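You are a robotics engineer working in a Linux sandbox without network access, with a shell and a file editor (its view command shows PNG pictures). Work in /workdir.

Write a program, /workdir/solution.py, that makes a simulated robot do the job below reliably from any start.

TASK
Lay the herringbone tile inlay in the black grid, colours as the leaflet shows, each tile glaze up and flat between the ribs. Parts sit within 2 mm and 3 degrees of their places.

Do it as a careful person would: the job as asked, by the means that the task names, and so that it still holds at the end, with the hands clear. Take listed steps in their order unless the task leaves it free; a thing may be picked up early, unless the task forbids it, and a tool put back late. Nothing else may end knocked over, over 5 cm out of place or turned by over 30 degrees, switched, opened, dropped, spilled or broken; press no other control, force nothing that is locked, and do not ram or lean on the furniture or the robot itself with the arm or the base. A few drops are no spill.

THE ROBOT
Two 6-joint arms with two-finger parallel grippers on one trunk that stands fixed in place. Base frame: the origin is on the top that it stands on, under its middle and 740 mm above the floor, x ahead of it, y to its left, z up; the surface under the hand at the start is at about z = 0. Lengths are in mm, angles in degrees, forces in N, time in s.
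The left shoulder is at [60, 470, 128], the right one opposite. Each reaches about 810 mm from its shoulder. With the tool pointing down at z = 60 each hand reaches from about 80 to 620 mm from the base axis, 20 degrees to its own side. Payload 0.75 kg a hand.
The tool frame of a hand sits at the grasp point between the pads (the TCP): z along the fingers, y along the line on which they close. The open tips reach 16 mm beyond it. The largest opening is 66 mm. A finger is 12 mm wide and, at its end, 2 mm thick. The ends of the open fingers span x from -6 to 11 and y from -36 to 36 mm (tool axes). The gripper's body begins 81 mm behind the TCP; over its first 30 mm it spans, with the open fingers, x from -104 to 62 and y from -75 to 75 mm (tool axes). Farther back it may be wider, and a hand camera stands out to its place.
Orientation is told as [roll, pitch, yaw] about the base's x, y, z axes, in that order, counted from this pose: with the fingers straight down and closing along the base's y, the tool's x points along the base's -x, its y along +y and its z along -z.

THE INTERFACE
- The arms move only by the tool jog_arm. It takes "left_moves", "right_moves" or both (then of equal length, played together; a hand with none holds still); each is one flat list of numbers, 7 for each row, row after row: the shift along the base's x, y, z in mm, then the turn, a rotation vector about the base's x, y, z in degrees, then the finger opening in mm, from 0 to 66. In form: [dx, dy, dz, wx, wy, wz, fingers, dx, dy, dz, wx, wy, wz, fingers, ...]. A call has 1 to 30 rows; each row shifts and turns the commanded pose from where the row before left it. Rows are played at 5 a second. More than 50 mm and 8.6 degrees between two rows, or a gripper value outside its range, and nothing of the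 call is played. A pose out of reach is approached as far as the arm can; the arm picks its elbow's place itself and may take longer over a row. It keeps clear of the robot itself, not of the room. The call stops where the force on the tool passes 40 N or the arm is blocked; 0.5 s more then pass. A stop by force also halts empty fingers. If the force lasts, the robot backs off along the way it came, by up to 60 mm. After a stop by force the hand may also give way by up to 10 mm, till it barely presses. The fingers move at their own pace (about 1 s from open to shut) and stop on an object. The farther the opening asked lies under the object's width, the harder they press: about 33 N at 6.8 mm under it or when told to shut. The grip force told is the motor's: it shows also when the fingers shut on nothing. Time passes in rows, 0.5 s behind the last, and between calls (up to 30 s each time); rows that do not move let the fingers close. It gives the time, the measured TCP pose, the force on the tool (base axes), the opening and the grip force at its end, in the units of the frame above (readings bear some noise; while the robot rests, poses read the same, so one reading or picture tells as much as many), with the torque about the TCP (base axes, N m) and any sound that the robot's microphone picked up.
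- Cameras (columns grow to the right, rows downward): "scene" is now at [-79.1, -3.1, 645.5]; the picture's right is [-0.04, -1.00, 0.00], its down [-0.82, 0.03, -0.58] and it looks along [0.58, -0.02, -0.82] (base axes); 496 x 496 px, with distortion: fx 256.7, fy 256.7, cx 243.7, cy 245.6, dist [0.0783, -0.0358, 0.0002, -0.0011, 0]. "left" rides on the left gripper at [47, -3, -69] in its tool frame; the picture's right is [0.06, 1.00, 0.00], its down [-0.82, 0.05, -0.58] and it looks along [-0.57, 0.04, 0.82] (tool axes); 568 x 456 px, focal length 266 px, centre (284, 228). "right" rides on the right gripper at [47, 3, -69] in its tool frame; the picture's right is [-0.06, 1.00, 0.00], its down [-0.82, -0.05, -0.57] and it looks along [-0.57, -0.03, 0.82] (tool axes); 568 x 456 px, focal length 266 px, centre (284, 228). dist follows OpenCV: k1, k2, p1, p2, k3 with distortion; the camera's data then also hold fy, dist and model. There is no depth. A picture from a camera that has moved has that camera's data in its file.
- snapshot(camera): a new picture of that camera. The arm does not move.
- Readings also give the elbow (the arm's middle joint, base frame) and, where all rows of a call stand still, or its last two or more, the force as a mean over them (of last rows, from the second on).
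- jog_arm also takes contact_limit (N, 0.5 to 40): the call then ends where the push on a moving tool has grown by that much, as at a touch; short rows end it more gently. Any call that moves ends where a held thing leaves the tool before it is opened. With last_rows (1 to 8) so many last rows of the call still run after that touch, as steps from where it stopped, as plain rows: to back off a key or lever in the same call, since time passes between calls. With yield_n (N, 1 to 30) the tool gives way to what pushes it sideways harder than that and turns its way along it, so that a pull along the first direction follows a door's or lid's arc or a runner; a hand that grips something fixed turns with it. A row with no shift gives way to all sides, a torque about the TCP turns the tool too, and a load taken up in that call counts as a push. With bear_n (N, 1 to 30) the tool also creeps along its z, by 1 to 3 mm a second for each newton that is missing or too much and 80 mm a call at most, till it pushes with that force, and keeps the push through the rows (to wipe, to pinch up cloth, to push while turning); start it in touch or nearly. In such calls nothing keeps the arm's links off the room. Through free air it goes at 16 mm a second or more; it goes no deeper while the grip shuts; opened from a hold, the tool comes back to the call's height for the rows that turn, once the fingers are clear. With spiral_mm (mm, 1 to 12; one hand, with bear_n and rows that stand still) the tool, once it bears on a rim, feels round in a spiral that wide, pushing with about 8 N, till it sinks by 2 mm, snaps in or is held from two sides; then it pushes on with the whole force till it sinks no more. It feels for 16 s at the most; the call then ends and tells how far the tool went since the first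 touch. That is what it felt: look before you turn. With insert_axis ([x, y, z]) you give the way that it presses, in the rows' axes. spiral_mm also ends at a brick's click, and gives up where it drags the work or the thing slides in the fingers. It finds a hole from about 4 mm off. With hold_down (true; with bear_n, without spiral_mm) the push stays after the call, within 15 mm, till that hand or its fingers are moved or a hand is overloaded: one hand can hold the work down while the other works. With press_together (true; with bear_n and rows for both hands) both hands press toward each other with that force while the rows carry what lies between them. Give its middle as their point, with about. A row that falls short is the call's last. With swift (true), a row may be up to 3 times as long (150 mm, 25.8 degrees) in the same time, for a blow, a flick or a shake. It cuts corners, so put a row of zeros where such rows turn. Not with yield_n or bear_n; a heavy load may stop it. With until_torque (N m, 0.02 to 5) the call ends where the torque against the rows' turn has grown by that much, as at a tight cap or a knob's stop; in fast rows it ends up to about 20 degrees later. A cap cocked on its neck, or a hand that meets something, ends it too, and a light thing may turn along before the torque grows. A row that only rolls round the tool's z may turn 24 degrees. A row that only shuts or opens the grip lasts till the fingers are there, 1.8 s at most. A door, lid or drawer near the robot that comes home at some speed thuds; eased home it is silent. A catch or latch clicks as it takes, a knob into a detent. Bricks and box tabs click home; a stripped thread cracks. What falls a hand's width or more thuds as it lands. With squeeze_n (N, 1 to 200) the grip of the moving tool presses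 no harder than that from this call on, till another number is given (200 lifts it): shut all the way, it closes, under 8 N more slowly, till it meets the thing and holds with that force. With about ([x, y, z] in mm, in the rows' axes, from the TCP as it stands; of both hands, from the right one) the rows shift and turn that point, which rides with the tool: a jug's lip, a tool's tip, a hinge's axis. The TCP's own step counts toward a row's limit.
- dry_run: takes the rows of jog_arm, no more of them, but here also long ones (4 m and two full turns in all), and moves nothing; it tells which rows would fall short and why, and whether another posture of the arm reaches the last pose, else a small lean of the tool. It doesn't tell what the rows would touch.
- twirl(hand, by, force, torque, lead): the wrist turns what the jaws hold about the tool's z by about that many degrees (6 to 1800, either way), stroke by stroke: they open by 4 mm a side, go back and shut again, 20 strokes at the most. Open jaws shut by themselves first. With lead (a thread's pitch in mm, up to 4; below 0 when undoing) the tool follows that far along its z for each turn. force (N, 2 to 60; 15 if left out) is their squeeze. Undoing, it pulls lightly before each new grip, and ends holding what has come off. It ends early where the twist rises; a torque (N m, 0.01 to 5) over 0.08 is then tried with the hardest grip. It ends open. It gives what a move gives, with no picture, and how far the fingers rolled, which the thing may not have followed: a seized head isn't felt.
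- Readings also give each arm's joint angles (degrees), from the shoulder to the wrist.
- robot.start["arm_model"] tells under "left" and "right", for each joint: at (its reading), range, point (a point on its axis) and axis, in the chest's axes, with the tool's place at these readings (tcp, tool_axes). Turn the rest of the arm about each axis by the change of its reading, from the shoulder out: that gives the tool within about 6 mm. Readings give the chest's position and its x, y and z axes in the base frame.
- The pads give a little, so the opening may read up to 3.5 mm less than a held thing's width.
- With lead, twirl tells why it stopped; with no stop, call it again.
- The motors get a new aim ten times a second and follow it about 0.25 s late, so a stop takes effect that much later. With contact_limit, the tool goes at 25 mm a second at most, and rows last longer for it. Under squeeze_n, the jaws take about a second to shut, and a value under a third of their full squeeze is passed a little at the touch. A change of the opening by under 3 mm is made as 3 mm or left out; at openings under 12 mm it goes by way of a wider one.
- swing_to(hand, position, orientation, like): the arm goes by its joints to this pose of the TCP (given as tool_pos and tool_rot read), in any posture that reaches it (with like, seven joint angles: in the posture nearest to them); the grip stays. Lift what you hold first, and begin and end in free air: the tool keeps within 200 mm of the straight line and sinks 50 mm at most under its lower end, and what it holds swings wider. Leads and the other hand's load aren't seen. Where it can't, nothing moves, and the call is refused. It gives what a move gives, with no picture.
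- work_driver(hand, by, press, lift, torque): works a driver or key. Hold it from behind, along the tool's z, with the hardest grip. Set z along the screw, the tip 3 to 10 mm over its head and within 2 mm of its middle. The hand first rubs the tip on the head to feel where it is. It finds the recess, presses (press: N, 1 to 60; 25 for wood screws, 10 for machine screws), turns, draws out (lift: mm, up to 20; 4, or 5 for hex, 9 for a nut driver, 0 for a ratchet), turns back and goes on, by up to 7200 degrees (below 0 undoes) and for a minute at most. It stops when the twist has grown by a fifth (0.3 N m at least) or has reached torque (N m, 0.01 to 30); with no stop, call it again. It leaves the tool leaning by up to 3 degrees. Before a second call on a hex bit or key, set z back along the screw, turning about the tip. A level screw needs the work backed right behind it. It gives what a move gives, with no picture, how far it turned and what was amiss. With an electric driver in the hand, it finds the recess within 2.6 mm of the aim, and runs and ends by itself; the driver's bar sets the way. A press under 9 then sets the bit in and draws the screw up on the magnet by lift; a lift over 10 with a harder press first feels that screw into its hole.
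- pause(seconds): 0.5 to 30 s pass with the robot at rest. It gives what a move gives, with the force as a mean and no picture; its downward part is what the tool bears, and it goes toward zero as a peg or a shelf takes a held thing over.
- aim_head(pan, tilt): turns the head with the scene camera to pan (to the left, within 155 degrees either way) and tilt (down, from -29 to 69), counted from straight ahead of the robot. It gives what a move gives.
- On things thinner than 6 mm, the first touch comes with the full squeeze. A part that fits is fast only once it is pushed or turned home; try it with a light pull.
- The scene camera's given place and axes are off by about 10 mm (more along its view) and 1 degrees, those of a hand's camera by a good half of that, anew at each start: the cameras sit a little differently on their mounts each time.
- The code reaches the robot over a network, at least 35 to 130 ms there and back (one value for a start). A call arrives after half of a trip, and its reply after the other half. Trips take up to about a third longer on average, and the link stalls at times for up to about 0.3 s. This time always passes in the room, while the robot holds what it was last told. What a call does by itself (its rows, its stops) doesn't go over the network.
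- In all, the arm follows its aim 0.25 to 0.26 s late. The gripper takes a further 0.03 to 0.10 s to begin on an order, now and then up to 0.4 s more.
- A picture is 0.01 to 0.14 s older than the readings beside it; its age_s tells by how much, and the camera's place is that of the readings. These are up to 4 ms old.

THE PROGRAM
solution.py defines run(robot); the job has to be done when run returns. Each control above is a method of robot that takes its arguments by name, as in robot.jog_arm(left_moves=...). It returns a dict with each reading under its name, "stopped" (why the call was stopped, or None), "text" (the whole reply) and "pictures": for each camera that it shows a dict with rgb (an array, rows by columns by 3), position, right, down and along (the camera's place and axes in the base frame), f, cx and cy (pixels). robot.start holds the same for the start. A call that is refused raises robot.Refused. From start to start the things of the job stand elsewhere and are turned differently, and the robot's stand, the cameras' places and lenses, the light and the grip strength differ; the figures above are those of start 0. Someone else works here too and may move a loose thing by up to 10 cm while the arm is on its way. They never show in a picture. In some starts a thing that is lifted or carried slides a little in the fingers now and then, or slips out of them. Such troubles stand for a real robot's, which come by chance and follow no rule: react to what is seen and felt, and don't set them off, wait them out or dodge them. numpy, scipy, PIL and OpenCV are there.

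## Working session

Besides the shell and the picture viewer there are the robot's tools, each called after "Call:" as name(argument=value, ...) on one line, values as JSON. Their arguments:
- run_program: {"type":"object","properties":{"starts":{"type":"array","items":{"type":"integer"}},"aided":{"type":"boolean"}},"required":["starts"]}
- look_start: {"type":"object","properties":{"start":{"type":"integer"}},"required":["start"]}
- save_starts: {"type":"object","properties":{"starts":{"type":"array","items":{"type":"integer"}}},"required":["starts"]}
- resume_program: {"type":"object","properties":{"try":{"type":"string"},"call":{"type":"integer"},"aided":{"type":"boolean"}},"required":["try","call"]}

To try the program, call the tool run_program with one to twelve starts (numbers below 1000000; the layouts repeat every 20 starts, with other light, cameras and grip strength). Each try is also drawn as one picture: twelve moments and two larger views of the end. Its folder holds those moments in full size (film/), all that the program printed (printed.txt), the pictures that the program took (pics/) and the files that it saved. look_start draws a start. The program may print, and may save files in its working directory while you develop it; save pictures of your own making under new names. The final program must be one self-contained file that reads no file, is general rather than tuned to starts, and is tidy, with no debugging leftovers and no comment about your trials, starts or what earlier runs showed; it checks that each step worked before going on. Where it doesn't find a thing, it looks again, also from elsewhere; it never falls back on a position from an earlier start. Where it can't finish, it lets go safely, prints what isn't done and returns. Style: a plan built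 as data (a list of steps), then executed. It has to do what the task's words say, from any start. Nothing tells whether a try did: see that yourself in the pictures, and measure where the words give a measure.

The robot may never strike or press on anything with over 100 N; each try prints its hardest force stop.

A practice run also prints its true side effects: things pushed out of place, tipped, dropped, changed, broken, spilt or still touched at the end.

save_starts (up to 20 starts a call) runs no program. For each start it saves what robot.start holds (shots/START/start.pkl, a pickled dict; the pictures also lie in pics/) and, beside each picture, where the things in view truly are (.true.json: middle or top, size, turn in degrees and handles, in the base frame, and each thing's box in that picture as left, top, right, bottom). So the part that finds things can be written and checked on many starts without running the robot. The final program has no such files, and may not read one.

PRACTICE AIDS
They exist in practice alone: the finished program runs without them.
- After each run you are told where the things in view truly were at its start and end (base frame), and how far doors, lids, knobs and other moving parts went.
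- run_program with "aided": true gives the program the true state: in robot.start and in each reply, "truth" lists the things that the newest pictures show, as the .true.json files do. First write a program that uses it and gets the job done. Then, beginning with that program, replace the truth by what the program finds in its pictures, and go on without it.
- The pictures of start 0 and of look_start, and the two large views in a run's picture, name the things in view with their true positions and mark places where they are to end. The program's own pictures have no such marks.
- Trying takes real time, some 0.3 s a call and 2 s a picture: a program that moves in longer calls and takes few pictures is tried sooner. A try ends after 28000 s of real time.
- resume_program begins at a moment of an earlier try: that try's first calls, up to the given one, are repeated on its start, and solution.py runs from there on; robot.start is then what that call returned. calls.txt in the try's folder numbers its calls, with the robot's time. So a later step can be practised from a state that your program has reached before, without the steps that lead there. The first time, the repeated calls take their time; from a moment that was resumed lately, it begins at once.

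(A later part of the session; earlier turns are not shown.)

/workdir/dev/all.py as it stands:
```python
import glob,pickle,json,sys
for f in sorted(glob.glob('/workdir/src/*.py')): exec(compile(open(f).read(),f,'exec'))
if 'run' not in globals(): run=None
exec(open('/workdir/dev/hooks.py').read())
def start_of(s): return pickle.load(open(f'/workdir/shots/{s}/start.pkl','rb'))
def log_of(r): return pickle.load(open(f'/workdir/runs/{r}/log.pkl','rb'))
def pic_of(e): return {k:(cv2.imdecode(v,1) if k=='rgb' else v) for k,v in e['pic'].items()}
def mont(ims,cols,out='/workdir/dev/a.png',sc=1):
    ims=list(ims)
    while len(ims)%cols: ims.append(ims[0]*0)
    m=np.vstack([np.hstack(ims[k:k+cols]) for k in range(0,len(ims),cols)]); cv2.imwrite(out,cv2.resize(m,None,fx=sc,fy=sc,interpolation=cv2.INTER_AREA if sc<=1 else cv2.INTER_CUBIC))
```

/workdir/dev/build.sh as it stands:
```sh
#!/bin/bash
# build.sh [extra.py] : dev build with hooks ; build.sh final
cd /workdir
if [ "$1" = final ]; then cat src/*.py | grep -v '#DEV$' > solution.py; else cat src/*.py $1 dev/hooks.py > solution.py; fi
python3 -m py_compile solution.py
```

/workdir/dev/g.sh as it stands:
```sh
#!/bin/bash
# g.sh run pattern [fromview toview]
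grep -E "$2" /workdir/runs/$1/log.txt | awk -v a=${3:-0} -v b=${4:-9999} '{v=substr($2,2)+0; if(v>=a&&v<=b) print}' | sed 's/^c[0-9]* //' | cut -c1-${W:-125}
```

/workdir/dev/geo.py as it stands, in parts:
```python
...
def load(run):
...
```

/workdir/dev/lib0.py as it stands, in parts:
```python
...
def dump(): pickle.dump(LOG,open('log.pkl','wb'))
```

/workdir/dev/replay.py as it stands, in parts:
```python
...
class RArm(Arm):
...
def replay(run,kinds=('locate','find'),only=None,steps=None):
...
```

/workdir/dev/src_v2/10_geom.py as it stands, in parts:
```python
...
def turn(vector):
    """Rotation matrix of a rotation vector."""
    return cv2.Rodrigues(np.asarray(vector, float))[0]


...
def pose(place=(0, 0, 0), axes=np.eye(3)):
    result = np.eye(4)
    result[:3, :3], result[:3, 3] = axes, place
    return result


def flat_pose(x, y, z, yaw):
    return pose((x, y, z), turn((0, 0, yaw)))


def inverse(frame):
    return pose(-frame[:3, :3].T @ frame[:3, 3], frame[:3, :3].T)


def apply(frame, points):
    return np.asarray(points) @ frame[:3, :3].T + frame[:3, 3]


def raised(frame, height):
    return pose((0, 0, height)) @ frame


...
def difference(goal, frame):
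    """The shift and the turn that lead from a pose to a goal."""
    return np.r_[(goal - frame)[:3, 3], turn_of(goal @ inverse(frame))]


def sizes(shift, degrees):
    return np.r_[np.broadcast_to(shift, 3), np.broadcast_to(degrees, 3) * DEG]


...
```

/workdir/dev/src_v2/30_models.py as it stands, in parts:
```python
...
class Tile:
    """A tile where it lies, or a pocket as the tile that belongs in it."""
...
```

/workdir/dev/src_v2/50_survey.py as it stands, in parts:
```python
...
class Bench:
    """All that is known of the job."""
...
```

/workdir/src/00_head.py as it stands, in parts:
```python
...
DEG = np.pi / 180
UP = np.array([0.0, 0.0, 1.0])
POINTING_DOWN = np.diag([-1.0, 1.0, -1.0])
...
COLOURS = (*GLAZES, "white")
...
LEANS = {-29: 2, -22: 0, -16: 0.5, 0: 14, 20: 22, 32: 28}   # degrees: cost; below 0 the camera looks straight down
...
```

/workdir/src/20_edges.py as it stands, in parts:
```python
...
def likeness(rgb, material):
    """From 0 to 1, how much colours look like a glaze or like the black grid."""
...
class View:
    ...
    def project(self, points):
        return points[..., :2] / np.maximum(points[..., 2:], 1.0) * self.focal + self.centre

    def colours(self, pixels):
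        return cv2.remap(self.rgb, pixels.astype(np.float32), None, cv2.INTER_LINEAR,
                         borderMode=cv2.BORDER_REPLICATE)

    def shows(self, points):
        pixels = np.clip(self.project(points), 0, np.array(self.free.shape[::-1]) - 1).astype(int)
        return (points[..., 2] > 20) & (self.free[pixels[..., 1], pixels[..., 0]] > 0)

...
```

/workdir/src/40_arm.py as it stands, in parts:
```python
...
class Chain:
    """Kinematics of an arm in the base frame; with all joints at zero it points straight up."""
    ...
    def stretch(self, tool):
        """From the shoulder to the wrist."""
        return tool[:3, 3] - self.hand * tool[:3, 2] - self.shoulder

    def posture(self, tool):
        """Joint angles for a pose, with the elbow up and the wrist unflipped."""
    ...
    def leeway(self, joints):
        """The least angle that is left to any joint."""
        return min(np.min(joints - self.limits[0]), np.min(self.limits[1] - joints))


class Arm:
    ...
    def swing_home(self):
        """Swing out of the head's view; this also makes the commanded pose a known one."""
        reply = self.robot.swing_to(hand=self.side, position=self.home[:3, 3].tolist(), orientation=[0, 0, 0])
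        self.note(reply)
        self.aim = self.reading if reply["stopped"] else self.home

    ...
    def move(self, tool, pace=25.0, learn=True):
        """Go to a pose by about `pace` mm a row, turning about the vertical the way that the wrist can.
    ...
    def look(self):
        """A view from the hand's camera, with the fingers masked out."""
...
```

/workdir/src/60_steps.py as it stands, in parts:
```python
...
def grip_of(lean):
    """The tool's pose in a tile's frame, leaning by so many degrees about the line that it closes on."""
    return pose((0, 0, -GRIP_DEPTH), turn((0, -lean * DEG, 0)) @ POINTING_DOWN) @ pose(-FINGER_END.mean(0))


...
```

View /workdir/dev/a.png

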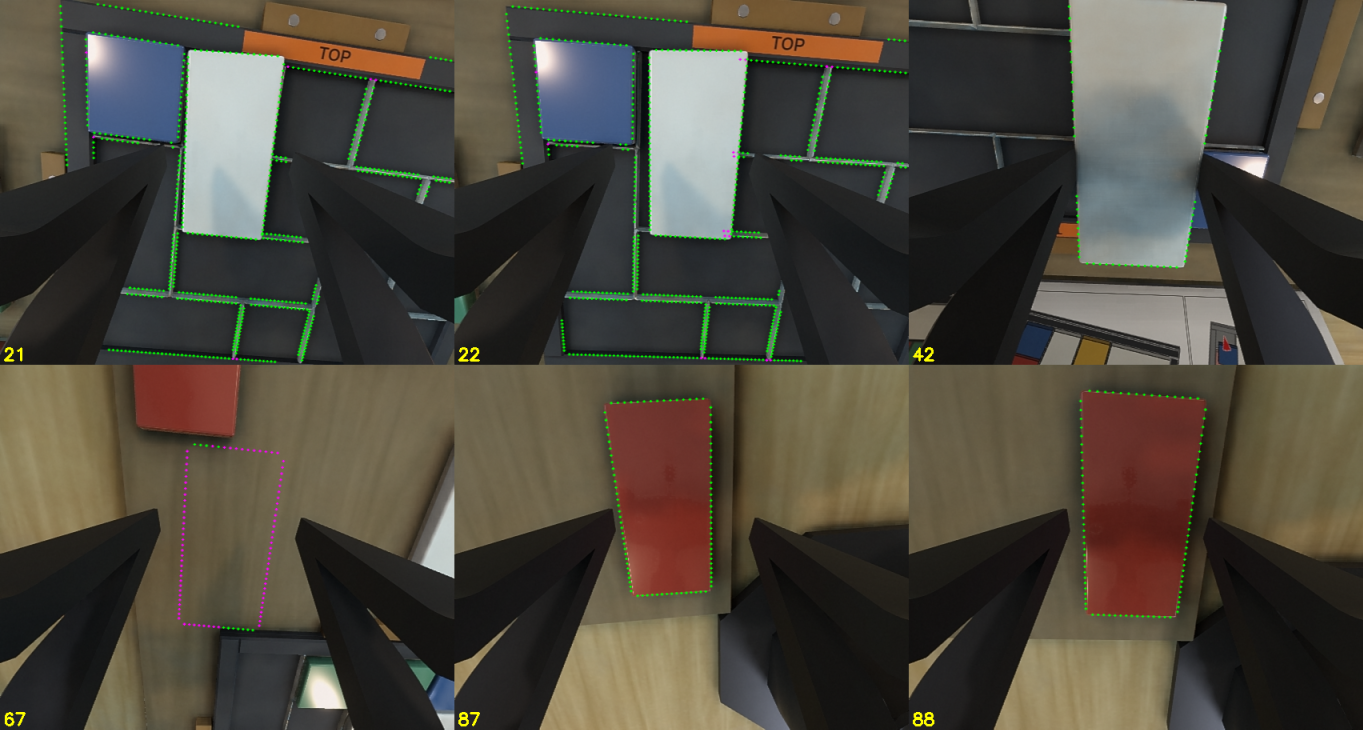

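```bash
cd /workdir && W=140 dev/g.sh 013_start28 "settle|route long red.*>G" 86 200 | head -40; grep -E "v88 " runs/013_start28/log.txt | head -3 | cut -c1-30; ls runs/013_start28; sed -n '420,426p' runs/013_start28/calls.txt | cut -c1-300
```

```text
v87 settle 0 0.90 ext 181 2.0 3.0
v88 settle 2 12.71 ext 178 2.0 0.9
v90 route long red tile [-135.  315.] l ->G lean -16 shift 0 ext 254,550 roll -31,-27 cost 11
v91 settle 5 2.37 ext 253 2.0 3.0
v92 settle 2 5.85 ext 246 2.0 0.9
v94 route long red tile [-135.  315.] l ->G lean -29 shift 0 ext 155,405 roll 63,111 cost 20
v95 settle 5 18.82 ext 175 2.0 3.0
v96 settle 2 88.14 ext 187 2.0 0.9
v98 route long red tile [-135.  315.] l ->G lean -16 shift 0 ext 177,444 roll 96,134 cost 21
v99 settle 5 38.40 ext 246 2.0 3.0
v100 settle 2 75.92 ext 205 2.0 0.9
v102 route long red tile [-135.  315.] l ->G lean -16 shift 0 ext 254,550 roll -31,-27 cost 21
v103 settle 5 35.07 ext 296 2.0 3.0
v104 settle 2 69.75 ext 264 2.0 0.9
v106 route long red tile [-135.  315.] l ->G lean 0 shift 0 ext 216,500 roll -49,-32 cost 21
v107 settle 5 34.22 ext 272 2.0 3.0
v108 settle 2 67.90 ext 230 2.0 0.9
v110 route long red tile [-135.  315.] l ->G lean 0 shift 0 ext 212,494 roll 129,147 cost 21
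v111 settle 5 33.75 ext 264 2.0 3.0
v112 settle 2 65.98 ext 229 2.0 0.9
v114 route long red tile [-135.  315.] l ->G lean -29 shift 0 ext 285,405 roll -23,111 cost 22
v115 settle 5 35.37 ext 306 2.0 3.0
v116 settle 2 70.52 ext 282 2.0 0.9
v118 route long red tile [-135.  315.] l ->G lean -16 shift 0 ext 177,444 roll 96,134 cost 31
v119 settle 5 37.01 ext 234 2.0 3.0
v120 settle 2 71.58 ext 200 2.0 0.9
v122 route long red tile [-135.  315.] l ->G lean -16 shift 0 ext 254,550 roll -31,-27 cost 31
v123 settle 5 34.61 ext 289 2.0 3.0
v124 settle 2 66.33 ext 260 2.0 0.9
c365 v88 find long red tile 1.
c369 v88 settle 2 12.71 ext 17
c369 v88 TROUBLE pick: the fin
calls.txt
film
film.png
log.pkl
log.txt
pics
printed.txt
solution.py
420 703.7 s jog_arm
421 703.7 s snapshot
422 706.5 s jog_arm
423 707.2 s jog_arm
424 708.0 s jog_arm
425 708.7 s jog_arm
426 709.5 s jog_arm
```

```bash
cd /workdir && python3 - <<'E'
exec(open('/workdir/dev/all.py').read())
L=log_of('013_start28')
for e in L:
    if e['k']=='call' and (361<=e['n']<=385 or 389<=e['n']<=399): print(e['n'],e.get('rows'),e['reading'][:3,3].round(),(e['aim']-e['reading'])[:3,3].round(),np.round(e['F']),np.degrees(e['q']).round(),np.degrees(e.get('short',0)).round(1))
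E
```

```text
361 27 [ 250. -471.  239.] [ 1. -1.  6.] [ 1.  1. -3.] [ -0. -21. 106.   0.  95.   0.] [ 0.   0.1  0.1 -0.2 -0.1 -0.1]
362 20 [188. 347.  67.] [-0. -1. -1.] [1. 1. 2.] [ 23. -21. 142.  22.  55.  95.] [-0.1  0.4  0.   0.3  0.2 -0.3]
364 5 [195. 346.  49.] [ 2.  0. -2.] [1. 0. 2.] [ 24. -18. 145.  24.  47.  99.] [-0.4  0.8 -0.2  0.1 -0.  -0.3]
366 6 [196. 346.  46.] [  1.   3. -11.] [-0.  0.  2.] [ 24. -18. 146.  24.  45.  99.] [-0.2  2.4  1.2  0.8 -2.8 -1.4]
367 1 [194. 348.  45.] [ 2.  1. -9.] [ 0.  0. -1.] [ 24. -18. 146.  23.  45. 100.] [-0.2  2.   0.8  0.9 -2.5 -1.5]
368 1 [193. 348.  46.] [ 2.  1. -8.] [ 1. -1. -1.] [ 24. -18. 146.  23.  46. 100.] [-0.1  1.9  0.6  0.4 -2.3 -0.9]
369 1 [192. 347.  46.] [ 2.  1. -8.] [ 3. -0. -1.] [ 25. -18. 146.  23.  46. 100.] [-0.   1.8  0.5  0.1 -2.1 -0.3]
370 None [192. 347.  46.] [ 2.  1. -8.] [ 2. -0. -2.] [ 25. -18. 146.  23.  46. 100.] 0.0
371 5 [193. 346.  77.] [ 4.  0. -5.] [ 0. -0. -3.] [ 25. -23. 142.  21.  54. 104.] [-0.1  1.2  1.3  0.3 -2.2 -0.4]
372 21 [250. 467. 247.] [ 2.  4. -6.] [-2. -2. -3.] [  1. -20. 104.  -0.  97.   0.] [-1.  -0.5  2.1  0.1 -2.  -0.4]
374 9 [248. 353. 180.] [  1.   2. -13.] [ 1. -1.  2.] [ 32. -14. 113.   0.  82.   0.] [-0.7  0.   1.9 -0.1 -2.  -0.2]
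376 8 [250. 468. 247.] [ 2.  3. -7.] [-2. -1. -3.] [  0. -20. 104.   0.  97.  -0.] [-0.5 -0.7  2.1 -0.1 -2.   0.2]
377 21 [192. 323.  74.] [  1.   1. -11.] [-0. -0.  2.] [ 55.  -3. 126.  -7.  69. -33.] [-0.   0.7  1.1 -0.2 -2.4  0.5]
379 7 [183. 328.  49.] [ -0.   3. -11.] [-1. -0.  2.] [ 56.  -1. 130.  -7.  62. -31.] [-0.3  1.1  0.9 -0.  -2.   0.5]
380 1 [182. 329.  49.] [  1.   2. -10.] [-1.  0.  1.] [ 56.  -1. 131.  -7.  63. -30.] [-0.3  1.1  0.4  0.1 -1.6  0. ]
381 1 [182. 330.  49.] [  1.   2. -10.] [-0. -0.  0.] [ 56.  -1. 131.  -7.  63. -30.] [-0.1  1.1  0.3 -0.  -1.5  0.1]
382 1 [182. 330.  49.] [  1.   2. -11.] [-0.  0. -1.] [ 56.  -1. 131.  -7.  63. -30.] [-0.1  1.1  0.3  0.  -1.5  0.1]
383 1 [182. 330.  48.] [  1.   2. -10.] [-0.  1.  1.] [ 56.  -1. 131.  -7.  63. -30.] [-0.1  0.8  0.4 -0.  -1.6  0.2]
384 1 [182. 330.  48.] [  1.   2. -10.] [-0.  0.  0.] [ 56.  -1. 131.  -7.  63. -30.] [-0.2  0.9  0.3  0.  -1.5  0.1]
385 1 [182. 330.  48.] [  1.   2. -11.] [0. 1. 0.] [ 56.  -1. 131.  -7.  63. -30.] [-0.1  0.9  0.3 -0.  -1.5  0.1]
389 1 [183. 330.  34.] [ -1.   2. -11.] [ 1. -0.  1.] [ 55.   1. 132.  -7.  59. -30.] [-0.   1.   0.3  0.  -1.3 -0. ]
390 1 [182. 330.  34.] [ -0.   2. -11.] [ 0.  1. -1.] [ 55.   1. 132.  -7.  59. -30.] [-0.1  1.   0.3 -0.  -1.3 -0. ]
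391 None [182. 330.  34.] [ -0.   2. -11.] [1. 2. 0.] [ 55.   1. 132.  -7.  59. -30.] 0.0
392 7 [183. 330.  75.] [ 3. -3. -5.] [ 1.  1. -4.] [ 56.  -5. 128.  -7.  69. -31.] [-0.1  0.7  1.   0.1 -2.1 -0.2]
393 21 [251. 469. 245.] [ 2.  4. -7.] [-2.  0. -3.] [  0. -20. 104.  -0.  96.   1.] [-0.5 -0.9  1.9  0.1 -1.9 -0.6]
396 9 [250. 354. 174.] [  0.   2. -11.] [0. 0. 2.] [ 31. -14. 114.   0.  80.   0.] [-0.3 -0.5  1.2 -0.1 -0.9 -0.2]
398 8 [250. 470. 244.] [ 3.  3. -6.] [-2. -0. -3.] [  0. -20. 105.   0.  96.   0.] [-0.1 -0.6  1.5 -0.  -1.6 -0. ]
399 22 [192. 344.  69.] [  1.   0. -10.] [4. 0. 1.] [  9. -21. 146.  39.  56.  77.] [ 0.4  2.1  0.2  1.1 -1.1 -1.6]
```

View /workdir/runs/013_start28/film.png

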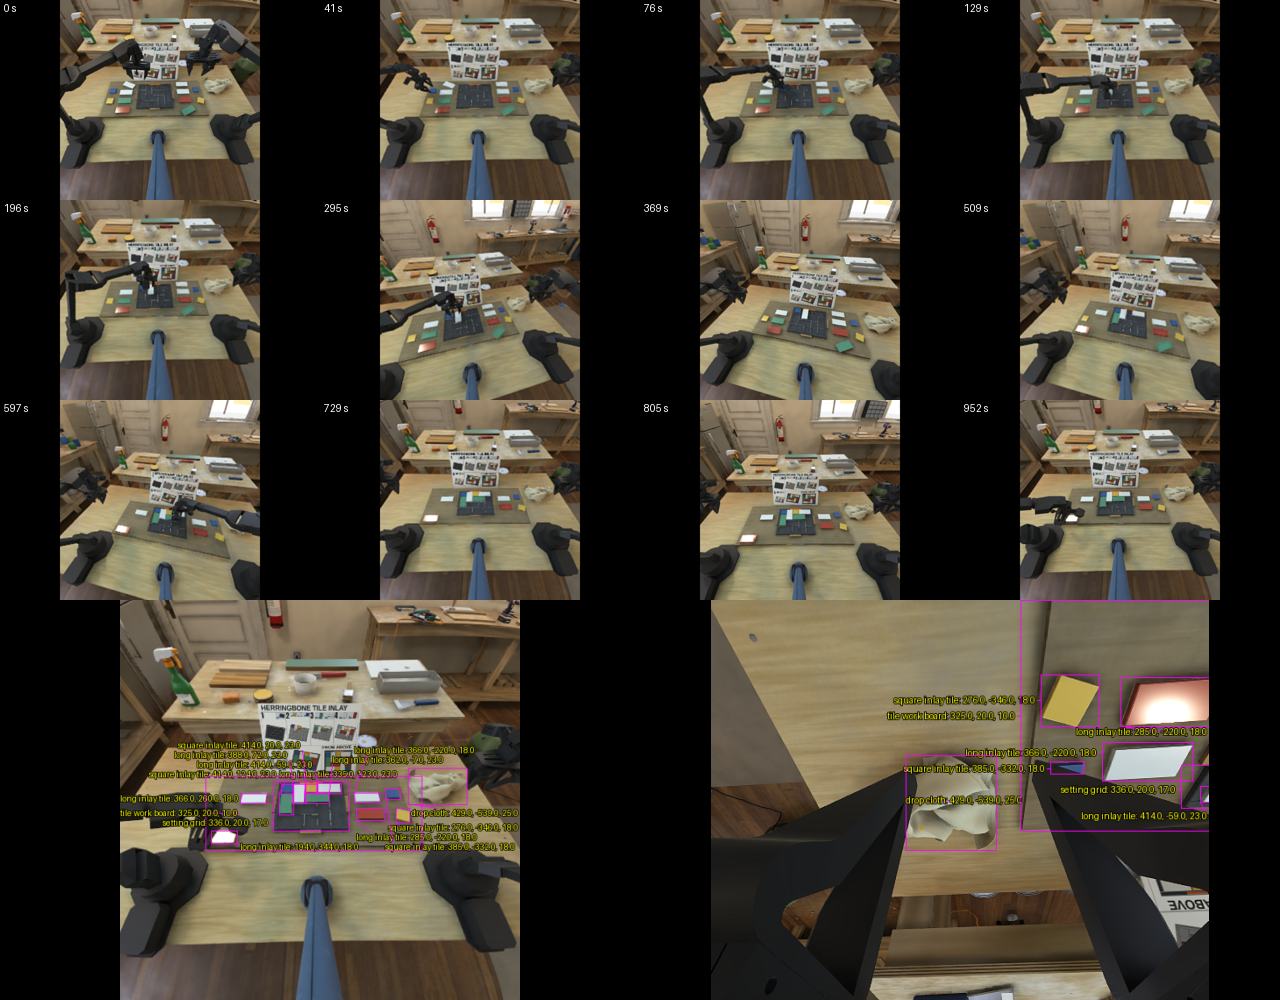

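```bash
cd /workdir; cat > dev/trial5.py <<'E'


def run(robot):
    b = Bench(robot); arm = b.arms[0]
    for a in b.arms: a.swing_home()
    r = np.random.default_rng(0); out = []; shown = 0
    for k in range(500):
        rad, ang = r.uniform(130, 300), r.uniform(-75, 10) * DEG
        x, y = 60 + rad * np.cos(ang), 470 + rad * np.sin(ang)
        if k >= 400: x, y = r.uniform(120, 280), r.uniform(-100, 250)
        yaw = r.uniform(-170, 170) * DEG + np.arctan2(y - 470, x - 60)
        T = flat_pose(x, y, r.choice([23, 23, 60]), yaw) @ grip_of(r.choice(list(LEANS)))
        if arm.chain.leeway(arm.chain.posture(T)) < 4 * DEG or norm(arm.chain.stretch(T)) > 590: continue
        mid = pose((250, 470, 238), turn(UP * yaw) @ POINTING_DOWN); rows = []
        rows += [0, 0, 0, 0, 0, yaw / DEG / 2, 57] * 2
        if abs(yaw) > 160 * DEG: 
            mid = pose((250, 300, 238), mid[:3, :3]); rows = [0, -170, 0, 0, 0, 0, 57] + rows
        rows += [*(difference(T, mid) / sizes(1, 1)).tolist(), 57]
        try: rep = robot.dry_run(left_moves=rows)
        except robot.Refused as e: print('refused', e); continue
        out.append((T, rep['text']))
        if len(out) < 3: print({k: v for k, v in rep.items() if k != 'truth'})
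    pickle.dump(out, open('dry.pkl', 'wb'))
    T = flat_pose(194, 344, 23, -90 * DEG) @ grip_of(-22)
    T = min((T, flat_pose(194, 344, 23, 90 * DEG) @ grip_of(-22)), key=lambda T: norm(arm.chain.stretch(T)))
    arm.move(raised(T, 40))
    rep = robot.jog_arm(left_moves=[-5, 5, -5, 0, 0, 0, 57] * 4)
    print({k: v for k, v in rep.items() if k != 'truth'})
E
dev/build.sh dev/trial5.py
```

```text
(no output)
```

Call:
run_program(starts=[1], aided=true)

```text
start 1: the program ran to its end; ended at 31 s after 480 calls; force stops 0; side effects: none; picture: runs/014_start1/film.png
truly, at the start (base frame, mm): square inlay tile middle [435.0, 322.0, 18.0], turned -90.0 degrees; long inlay tile middle [416.0, 210.0, 18.0], turned -90.0 degrees; square inlay tile middle [336.0, -398.0, 18.0], turned -90.0 degrees; long inlay tile middle [497.0, -270.0, 18.0], turned -90.0 degrees; long inlay tile middle [254.0, -270.0, 18.0], turned -90.0 degrees; long inlay tile middle [335.0, 210.0, 18.0], turned -90.0 degrees; long inlay tile middle [335.0, -270.0, 18.0], turned -90.0 degrees; long inlay tile middle [254.0, 210.0, 18.0], turned -90.0 degrees; long inlay tile middle [497.0, 210.0, 18.0], turned -90.0 degrees; long inlay tile middle [416.0, -270.0, 18.0], turned -90.0 degrees; square inlay tile middle [335.0, 322.0, 18.0], turned -90.0 degrees; square inlay tile middle [441.0, -396.0, 18.0], turned 31.0 degrees; setting grid middle [385.0, -30.0, 17.0], turned -90.0 degrees; tile work board middle [375.0, -30.0, 10.0], turned -90.0 degrees; inlay leaflet middle [662.0, -31.0, 133.0], turned -90.0 degrees; drop cloth middle [478.0, -590.0, 25.0], its own corners [[558.0, -687.0, 7.0], [511.0, -593.0, 1.0], [560.0, -512.0, 40.0], [396.0, -586.0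, 3.0]], 16% lying open
truly, at the end (base frame, mm): square inlay tile middle [435.0, 322.0, 18.0], turned -90.0 degrees; long inlay tile middle [416.0, 210.0, 18.0], turned -90.0 degrees; square inlay tile middle [336.0, -398.0, 18.0], turned -90.0 degrees; long inlay tile middle [497.0, -270.0, 18.0], turned -90.0 degrees; long inlay tile middle [254.0, -270.0, 18.0], turned -90.0 degrees; long inlay tile middle [335.0, 210.0, 18.0], turned -90.0 degrees; long inlay tile middle [335.0, -270.0, 18.0], turned -90.0 degrees; long inlay tile middle [254.0, 210.0, 18.0], turned -90.0 degrees; long inlay tile middle [497.0, 210.0, 18.0], turned -90.0 degrees; long inlay tile middle [416.0, -270.0, 18.0], turned -90.0 degrees; square inlay tile middle [335.0, 322.0, 18.0], turned -90.0 degrees; square inlay tile middle [441.0, -396.0, 18.0], turned 31.0 degrees; drop cloth middle [478.0, -590.0, 25.0], its own corners [[558.0, -687.0, 7.0], [511.0, -593.0, 1.0], [560.0, -512.0, 40.0], [396.0, -586.0, 3.0]], 16% lying open; tile work board middle [375.0, -30.0, 10.0], turned -90.0 degrees; setting grid middle [385.0, -30.0, 17.0], turned -90.0 degrees
 the arm would meet the robot's body; short by 13.0 mm and 2.0 degrees; no clear posture reaches the last pose from here; it does with the tool turned by [12.0, -6.0, 7.0] degrees about the base axes)", 'left hand would fall short': "row 4 (row 4: the arm would meet the robot's body; short by 13.0 mm and 2.0 degrees; no clear posture reaches the last pose from here; it does with the tool turned by [12.0, -6.0, 7.0] degrees about the base axes)", 'pictures': {}}
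{'stopped': None, 'text': 'every row is in reach', 'every row is in reach': '', 'pictures': {}}
{'stopped': None, 'text': "time_s: 31.4\nleft_tool_pos: [190.0, 361.4, 65.4]\nleft_tool_rot: [-0.5, 22.1, 89.9]\nleft_force: [3.2, -1.4, 0.2]\nleft_ft_torque: [0.03, 0.11, -0.04]\nleft_finger_gap: 56.9\nleft_grasp_force: 0.0\nleft_joint angles: [14.6, -34.9, 0.0, 156.6, 26.3, 54.9, 89.9]\nleft_elbow: [-59.1, 501.1, 408.0]\nleft hand out of reach, approached as far as the arm can: row 3 (row 3: the arm would meet the robot's body; short by 8.0 mm and 0.0 degrees)\nright_tool_pos: [249.5, -469.7, 234.7]\nright_tool_rot: [-0.1, 0.7, 0.1]\nright_force: [0.9, 0.6, -0.2]\nright_ft_torque: [0.0, -0.03, -0.01]\nright_finger_gap: 65.9\nright_grasp_force: 0.1\nright_joint angles: [0.2, -31.8, 0.0, 118.0, -0.1, 94.5, 0.1]\nright_elbow: [-46.9, -470.0, 413.9]\nleft joints allow a turn about the tool's z of: [0.0, -80.0]\nchest position: [0.0, 0.1, 128.0]\nchest axes: [[1.0, 0.0, 0.0], [0.0, 1.0, 0.0], [0.0, 0.0, 1.0]]\nhead pan, tilt: [-2.0, 45.6]", 'time_s': 31.4, 'left_tool_pos': [190.0, 361.4, 65.4], 'left_tool_rot': [-0.5, 22.1, 89.9], 'left_force': [3.2, -1.4, 0.2], 'left_ft_torque': [0.03, 0.11, -0.04], 'left_finger_gap': 56.9, 'left_grasp_force': 0.0, 'left_joint angles': [14.6, -34.9, 0.0, 156.6, 26.3, 54.9, 89.9], 'left_elbow': [-59.1, 501.1, 408.0], 'left hand out of reach, approached as far as the arm can': "row 3 (row 3: the arm would meet the robot's body; short by 8.0 mm and 0.0 degrees)", 'right_tool_pos': [249.5, -469.7, 234.7], 'right_tool_rot': [-0.1, 0.7, 0.1], 'right_force': [0.9, 0.6, -0.2], 'right_ft_torque': [0.0, -0.03, -0.01], 'right_finger_gap': 65.9, 'right_grasp_force': 0.1, 'right_joint angles': [0.2, -31.8, 0.0, 118.0, -0.1, 94.5, 0.1], 'right_elbow': [-46.9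, -470.0, 413.9], "left joints allow a turn about the tool's z of": [0.0, -80.0], 'chest position': [0.0, 0.1, 128.0], 'chest axes': [[1.0, 0.0, 0.0], [0.0, 1.0, 0.0], [0.0, 0.0, 1.0]], 'head pan, tilt': [-2.0, 45.6], 'pictures': {}}
```

```bash
cd /workdir && cat > dev/t_dry.py <<'E'
exec(open('/workdir/dev/all.py').read())
import re,collections
D=pickle.load(open('runs/014_start1/dry.pkl','rb')); c=Chain(start_of(1),'left')
why=[(re.findall(r'row \d+: ([^;]*)',t) or [t[:40]])[0] for T,t in D]
print(collections.Counter(why))
im=np.full((700,1400,3),255,'u1')
for (T,t),w in zip(D,why):
    col=(0,160,0) if 'every' in w else (0,0,255) if 'body' in w else (255,0,0)
    q=c.posture(T)
    mid=apply(T,(0,0,-100))-c.shoulder
    cv2.circle(im,(int(350+q[5]/DEG*1.9),int(700-(norm(mid[:2])-80)*2.6)),3,col,-1)
    cv2.circle(im,(int(1400-(T[1,3]+120)*1.05),int(700-(T[0,3]-60)*2)),3,col,-1)
for r in range(100,340,20): cv2.putText(im,str(r),(0,int(700-(r-80)*2.6)),0,.4,(0,0,0))
for r in range(100,380,40): cv2.putText(im,str(r),(700,int(700-(r-60)*2)),0,.4,(0,0,0))
cv2.imwrite('dev/a.png',im)
E
python3 dev/t_dry.py
```

```text
Counter({'every row is in reach': 384, "the arm would meet the robot's body": 83, 'joint 6 at its end (1 is at the shoulder)': 9})
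```

View /workdir/dev/a.png

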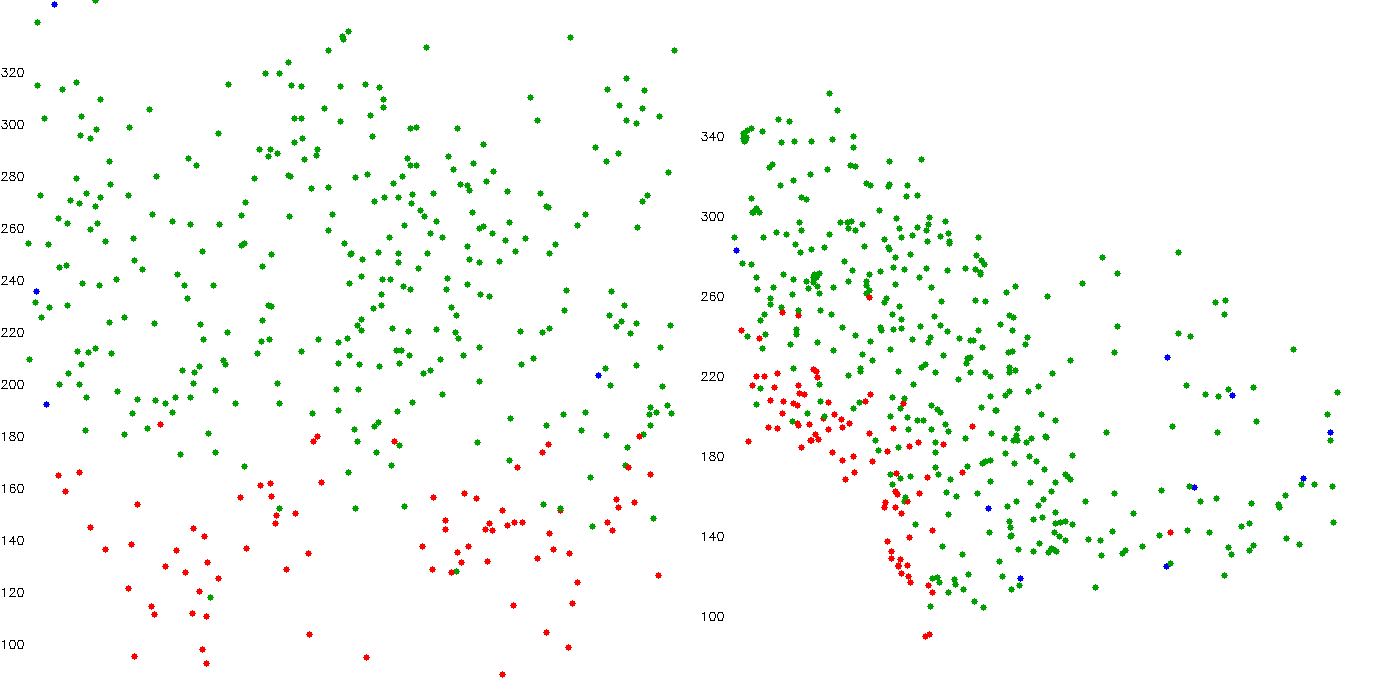

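```bash
cd /workdir && cat > dev/t_col.py <<'E'
exec(open('/workdir/dev/replay.py').read())
R={}
for run in sys.argv[1:]:
  for e in log_of(run):
    if e['k']!='view' or not e['side']: continue
    for j in e['jobs'][:2]:
        if j['kind']!='find' or j['step'] not in('pick','carry','seat'): continue
        arm=RArm(e,j); v=arm.look(); t=Tile(*j['tile']); face=apply(inverse(arm.camera),t.face)
        rgb=v.colours(v.project(face))[v.shows(face)]
        R.setdefault(t.colour,[]).append([likeness(rgb,c).mean() for c in (*COLOURS,'grid')]+[np.median(rgb.mean(1))/100])
for c,r in R.items(): r=np.sort(r,0); print(c,len(r),'\n low',r[0],r[1],'\n high',r[-2],r[-1])
E
python3 dev/t_col.py 011_start1 012_start2 013_start5 013_start0 013_start28; dev/g.sh 013_start5 "TROUBLE|SEAT|BAD|hand over" | cut -c1-100; dev/g.sh 013_start0 "TROUBLE|SEAT|BAD" | cut -c1-100
```

```text
blue 40 
 low [0.   0.   0.   0.87 0.   0.   0.48] [0.   0.   0.   0.87 0.   0.   0.54] 
 high [0.   0.   0.1  1.   0.01 1.   0.99] [0.   0.   0.13 1.   0.03 1.   1.04]
white 103 
 low [0.   0.   0.   0.   0.37 0.   1.27] [0.   0.   0.   0.   0.45 0.   1.41] 
 high [0.   0.   0.1  0.01 1.   0.43 2.39] [0.05 0.05 0.13 0.02 1.   0.43 2.47]
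yellow 40 
 low [0.   1.   0.   0.   0.   0.   0.93] [0.   1.   0.   0.   0.   0.   0.94] 
 high [0.13 1.   0.   0.   0.   0.   1.74] [0.17 1.   0.   0.   0.   0.   1.76]
green 68 
 low [0.   0.   0.8  0.   0.   0.   0.64] [0.   0.   0.87 0.   0.   0.   0.7 ] 
 high [0.   0.   1.   0.   0.37 0.92 1.27] [0.   0.   1.   0.   0.57 0.95 1.39]
red 52 
 low [0.02 0.   0.   0.   0.   0.   0.5 ] [0.81 0.   0.   0.   0.   0.   0.53] 
 high [1.   0.   0.   0.   0.   0.14 1.  ] [1.   0.   0.   0.   0.   0.16 1.01]
v12 SEAT A [0.3 -0.2 -0.5 | -0.1 -0.1 0.2] ptp 0.1 over 0.4 true [ 0.  0. -1.] yaw 0.0 tilt 0
v13 find BAD square blue tile 0.00 0.00 n0 d [0.0 -0.0 -0.0 | 0.0 0.0 0.0]
v19 SEAT B [-0.2 -0.1 3.9 | -0.3 0.2 3.5] ptp 0.6 over 3.3 true [0. 0. 3.] yaw 4.0 tilt 0
v20 SEAT B [0.0 -0.4 -0.1 | -0.2 -0.1 0.0] ptp 0.5 over 0.4 true [ 0.  0. -1.] yaw 0.0 tilt 0
v27 SEAT C [-0.2 2.3 1.8 | 2.9 -0.5 -0.2] ptp 2.8 over 2.9 true [0. 2. 1.] yaw 0.0 tilt 5
v28 SEAT C [-0.7 -0.1 -0.5 | 0.6 -0.2 0.0] ptp 0.7 over 0.7 true [-1. -1. -1.] yaw 0.0 tilt 0
v35 SEAT D [-2.2 -0.2 1.7 | -0.1 2.3 -0.4] ptp 4.2 over 2.9 true [-2. -1.  1.] yaw 0.0 tilt 2
v36 SEAT D [0.6 -0.6 -0.2 | 0.0 0.4 -0.1] ptp 0.7 over 0.6 true [ 1. -1. -1.] yaw 0.0 tilt 0
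v43 SEAT E [0.1 0.3 -0.4 | 0.7 -0.2 -0.0] ptp 1.0 over 0.4 true [ 1.  0. -1.] yaw 0.0 tilt 0
v50 SEAT F [0.5 -2.1 2.0 | -4.1 -0.2 0.9] ptp 3.8 over 3.7 true [-1. -2.  1.] yaw 1.0 tilt 5
v51 SEAT F [-0.3 0.8 -0.3 | 0.3 0.1 -0.1] ptp 0.3 over 0.9 true [-2.  2. -1.] yaw 0.0 tilt 0
v60 SEAT G [4.4 6.5 6.7 | 8.4 -1.0 1.0] ptp 8.9 over 9.2 true [4. 8. 6.] yaw 1.0 tilt 10
v61 SEAT G [-0.7 10.6 6.0 | 15.9 -0.6 2.4] ptp 14.9 over 16.6 true [-1. 13.  5.] yaw 2.0 tilt 16
v62 SEAT G [-1.0 10.4 5.8 | 16.0 -0.4 1.7] ptp 14.4 over 15.8 true [-2. 13.  5.] yaw 2.0 tilt 16
v63 SEAT G [-0.6 8.9 5.4 | 16.3 -0.5 0.2] ptp 14.6 over 13.0 true [-1. 11.  5.] yaw 0.0 tilt 16
v64 SEAT G [-0.6 8.9 5.5 | 16.7 -0.5 0.1] ptp 14.9 over 13.1 true [-1. 11.  5.] yaw 0.0 tilt 16
v64 TROUBLE seat: the long red tile does not go in
v66 SEAT G [-0.2 -10.7 3.7 | 0.1 0.1 -0.0] ptp 0.2 over 10.7 true [  1. -11.   5.] yaw 0.0 tilt 16
v67 SEAT G [-0.6 -3.1 1.6 | -4.4 -0.3 -0.0] ptp 4.2 over 4.0 true [ 0. -4.  1.] yaw 0.0 tilt 5
v68 SEAT G [0.1 0.6 -0.7 | 0.1 -0.6 -0.0] ptp 1.2 over 0.6 true [ 1.  0. -1.] yaw 0.0 tilt 0
v69 route hand over left [ 33. 240.] [-40.0 220.0 23.0 | 0.0 0.0 90.0] 3 + 13
v80 SEAT H [2.3 -0.7 1.8 | 0.1 -1.9 0.1] ptp 3.3 over 2.8 true [3. 0. 1.] yaw 0.0 tilt 2
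v81 SEAT H [-0.4 -0.8 -0.1 | -0.1 0.1 -0.1] ptp 0.3 over 0.9 true [ 0.  0. -1.] yaw 0.0 tilt 0
v88 SEAT I [0.4 -0.5 -0.2 | 0.1 0.0 0.0] ptp 0.1 over 0.5 true [ 1.  0. -1.] yaw 0.0 tilt 0
v95 SEAT J [-0.8 0.8 0.6 | 0.2 -0.4 0.2] ptp 0.8 over 1.0 true [ 0.  1. -1.] yaw 0.0 tilt 0
v103 SEAT K [0.0 2.7 1.7 | 2.6 -0.1 -0.4] ptp 2.3 over 3.4 true [1. 3. 1.] yaw 0.0 tilt 6
v104 SEAT K [-1.0 -0.2 -1.1 | 0.1 -0.0 0.0] ptp 0.1 over 1.0 true [ 0. -1. -1.] yaw 0.0 tilt 0
v111 SEAT L [-1.7 0.7 1.3 | -0.9 3.4 -2.3] ptp 3.7 over 3.4 true [-2.  0.  1.] yaw -2.0 tilt 6
v112 SEAT L [0.0 0.7 -0.4 | 0.0 0.2 0.1] ptp 0.2 over 0.7 true [ 0.  0. -1.] yaw 0.0 tilt 0
v13 SEAT A [4.7 -5.6 4.4 | -0.6 -0.1 -0.2] ptp 0.6 over 5.8 true [ 5. -6.  4.] yaw 0.0 tilt 0
v14 SEAT A [0.2 0.3 -0.7 | -0.4 -0.0 0.0] ptp 0.4 over 0.2 true [ 0.  0. -1.] yaw 0.0 tilt 0
v21 SEAT B [-0.0 0.4 -0.1 | 0.2 0.2 0.2] ptp 0.5 over 0.6 true [ 0.  0. -1.] yaw 0.0 tilt 0
v28 SEAT C [0.9 0.6 2.5 | 7.1 -0.1 -3.4] ptp 6.1 over 3.7 true [1. 1. 1.] yaw -4.0 tilt 6
v29 SEAT C [0.6 -0.4 -0.2 | -0.1 0.2 0.1] ptp 0.3 over 0.5 true [ 0.  0. -1.] yaw 0.0 tilt 0
v37 SEAT D [-0.7 3.0 1.4 | 4.4 -0.2 0.1] ptp 4.0 over 4.0 true [-1.  3.  1.] yaw 0.0 tilt 5
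v38 SEAT D [0.5 -0.7 -0.6 | -0.4 -0.1 0.0] ptp 0.4 over 0.8 true [ 0. -1. -1.] yaw 0.0 tilt 0
v45 SEAT E [0.7 1.6 1.8 | 3.4 0.4 -1.2] ptp 3.7 over 3.4 true [0. 3. 1.] yaw -1.0 tilt 5
v46 SEAT E [0.3 -0.5 -0.5 | 0.3 -0.5 0.1] ptp 1.2 over 0.6 true [ 0. -1. -1.] yaw 0.0 tilt 0
v53 SEAT F [-0.3 0.7 0.0 | 0.3 -0.0 0.1] ptp 0.3 over 0.8 true [-1.  0. -1.] yaw 0.0 tilt 0
v60 SEAT G [-0.2 -1.4 1.6 | -4.8 -0.1 -0.3] ptp 4.2 over 2.7 true [-1. -3.  1.] yaw 0.0 tilt 5
v61 SEAT G [0.0 0.8 -0.3 | -0.3 -0.1 -0.1] ptp 0.5 over 0.8 true [ 1.  1. -1.] yaw 0.0 tilt 0
v69 SEAT H [-0.1 -0.6 -0.0 | 0.2 -0.3 -0.2] ptp 0.7 over 0.7 true [ 1. -1. -1.] yaw 0.0 tilt 0
v77 SEAT I [0.5 0.3 4.5 | 1.0 0.4 -3.4] ptp 1.5 over 3.5 true [1. 0. 3.] yaw -4.0 tilt 1
v78 SEAT I [-0.0 0.5 0.1 | -0.1 0.4 0.4] ptp 0.9 over 0.9 true [ 1.  0. -1.] yaw 0.0 tilt 0
v87 SEAT J [5.0 -0.2 2.4 | -0.2 -3.0 -1.1] ptp 5.4 over 6.1 true [ 5. -1.  1.] yaw -2.0 tilt 3
v88 SEAT J [-0.1 0.7 -0.4 | -0.2 0.0 0.0] ptp 0.2 over 0.7 true [-1.  0. -1.] yaw 0.0 tilt 0
v96 SEAT K [1.5 -1.4 1.3 | 0.1 -2.9 -2.3] ptp 2.6 over 3.1 true [1. 0. 1.] yaw -3.0 tilt 6
v97 SEAT K [-0.4 -1.3 -1.4 | 0.0 0.6 0.0] ptp 0.5 over 1.3 true [-1. -0. -1.] yaw 0.0 tilt 0
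v105 SEAT L [2.8 0.1 1.6 | 0.1 -3.2 0.1] ptp 2.8 over 3.5 true [3. 0. 1.] yaw 0.0 tilt 5
v106 SEAT L [0.5 -0.5 -0.5 | 0.3 -0.5 0.0] ptp 0.7 over 0.6 true [ 0. -1. -1.] yaw 0.0 tilt 0
```

```bash
cd /workdir && wc -l src/*.py && cat dev/build.sh
```

```text
   70 src/00_head.py
   89 src/10_geom.py
  191 src/20_edges.py
  126 src/30_models.py
  236 src/40_arm.py
  151 src/50_survey.py
  199 src/60_steps.py
  122 src/70_plan.py
 1184 total
#!/bin/bash
# build.sh [extra.py] : dev build with hooks ; build.sh final
cd /workdir
if [ "$1" = final ]; then cat src/*.py | grep -v '#DEV$' > solution.py; else cat src/*.py $1 dev/hooks.py > solution.py; fi
python3 -m py_compile solution.py
```

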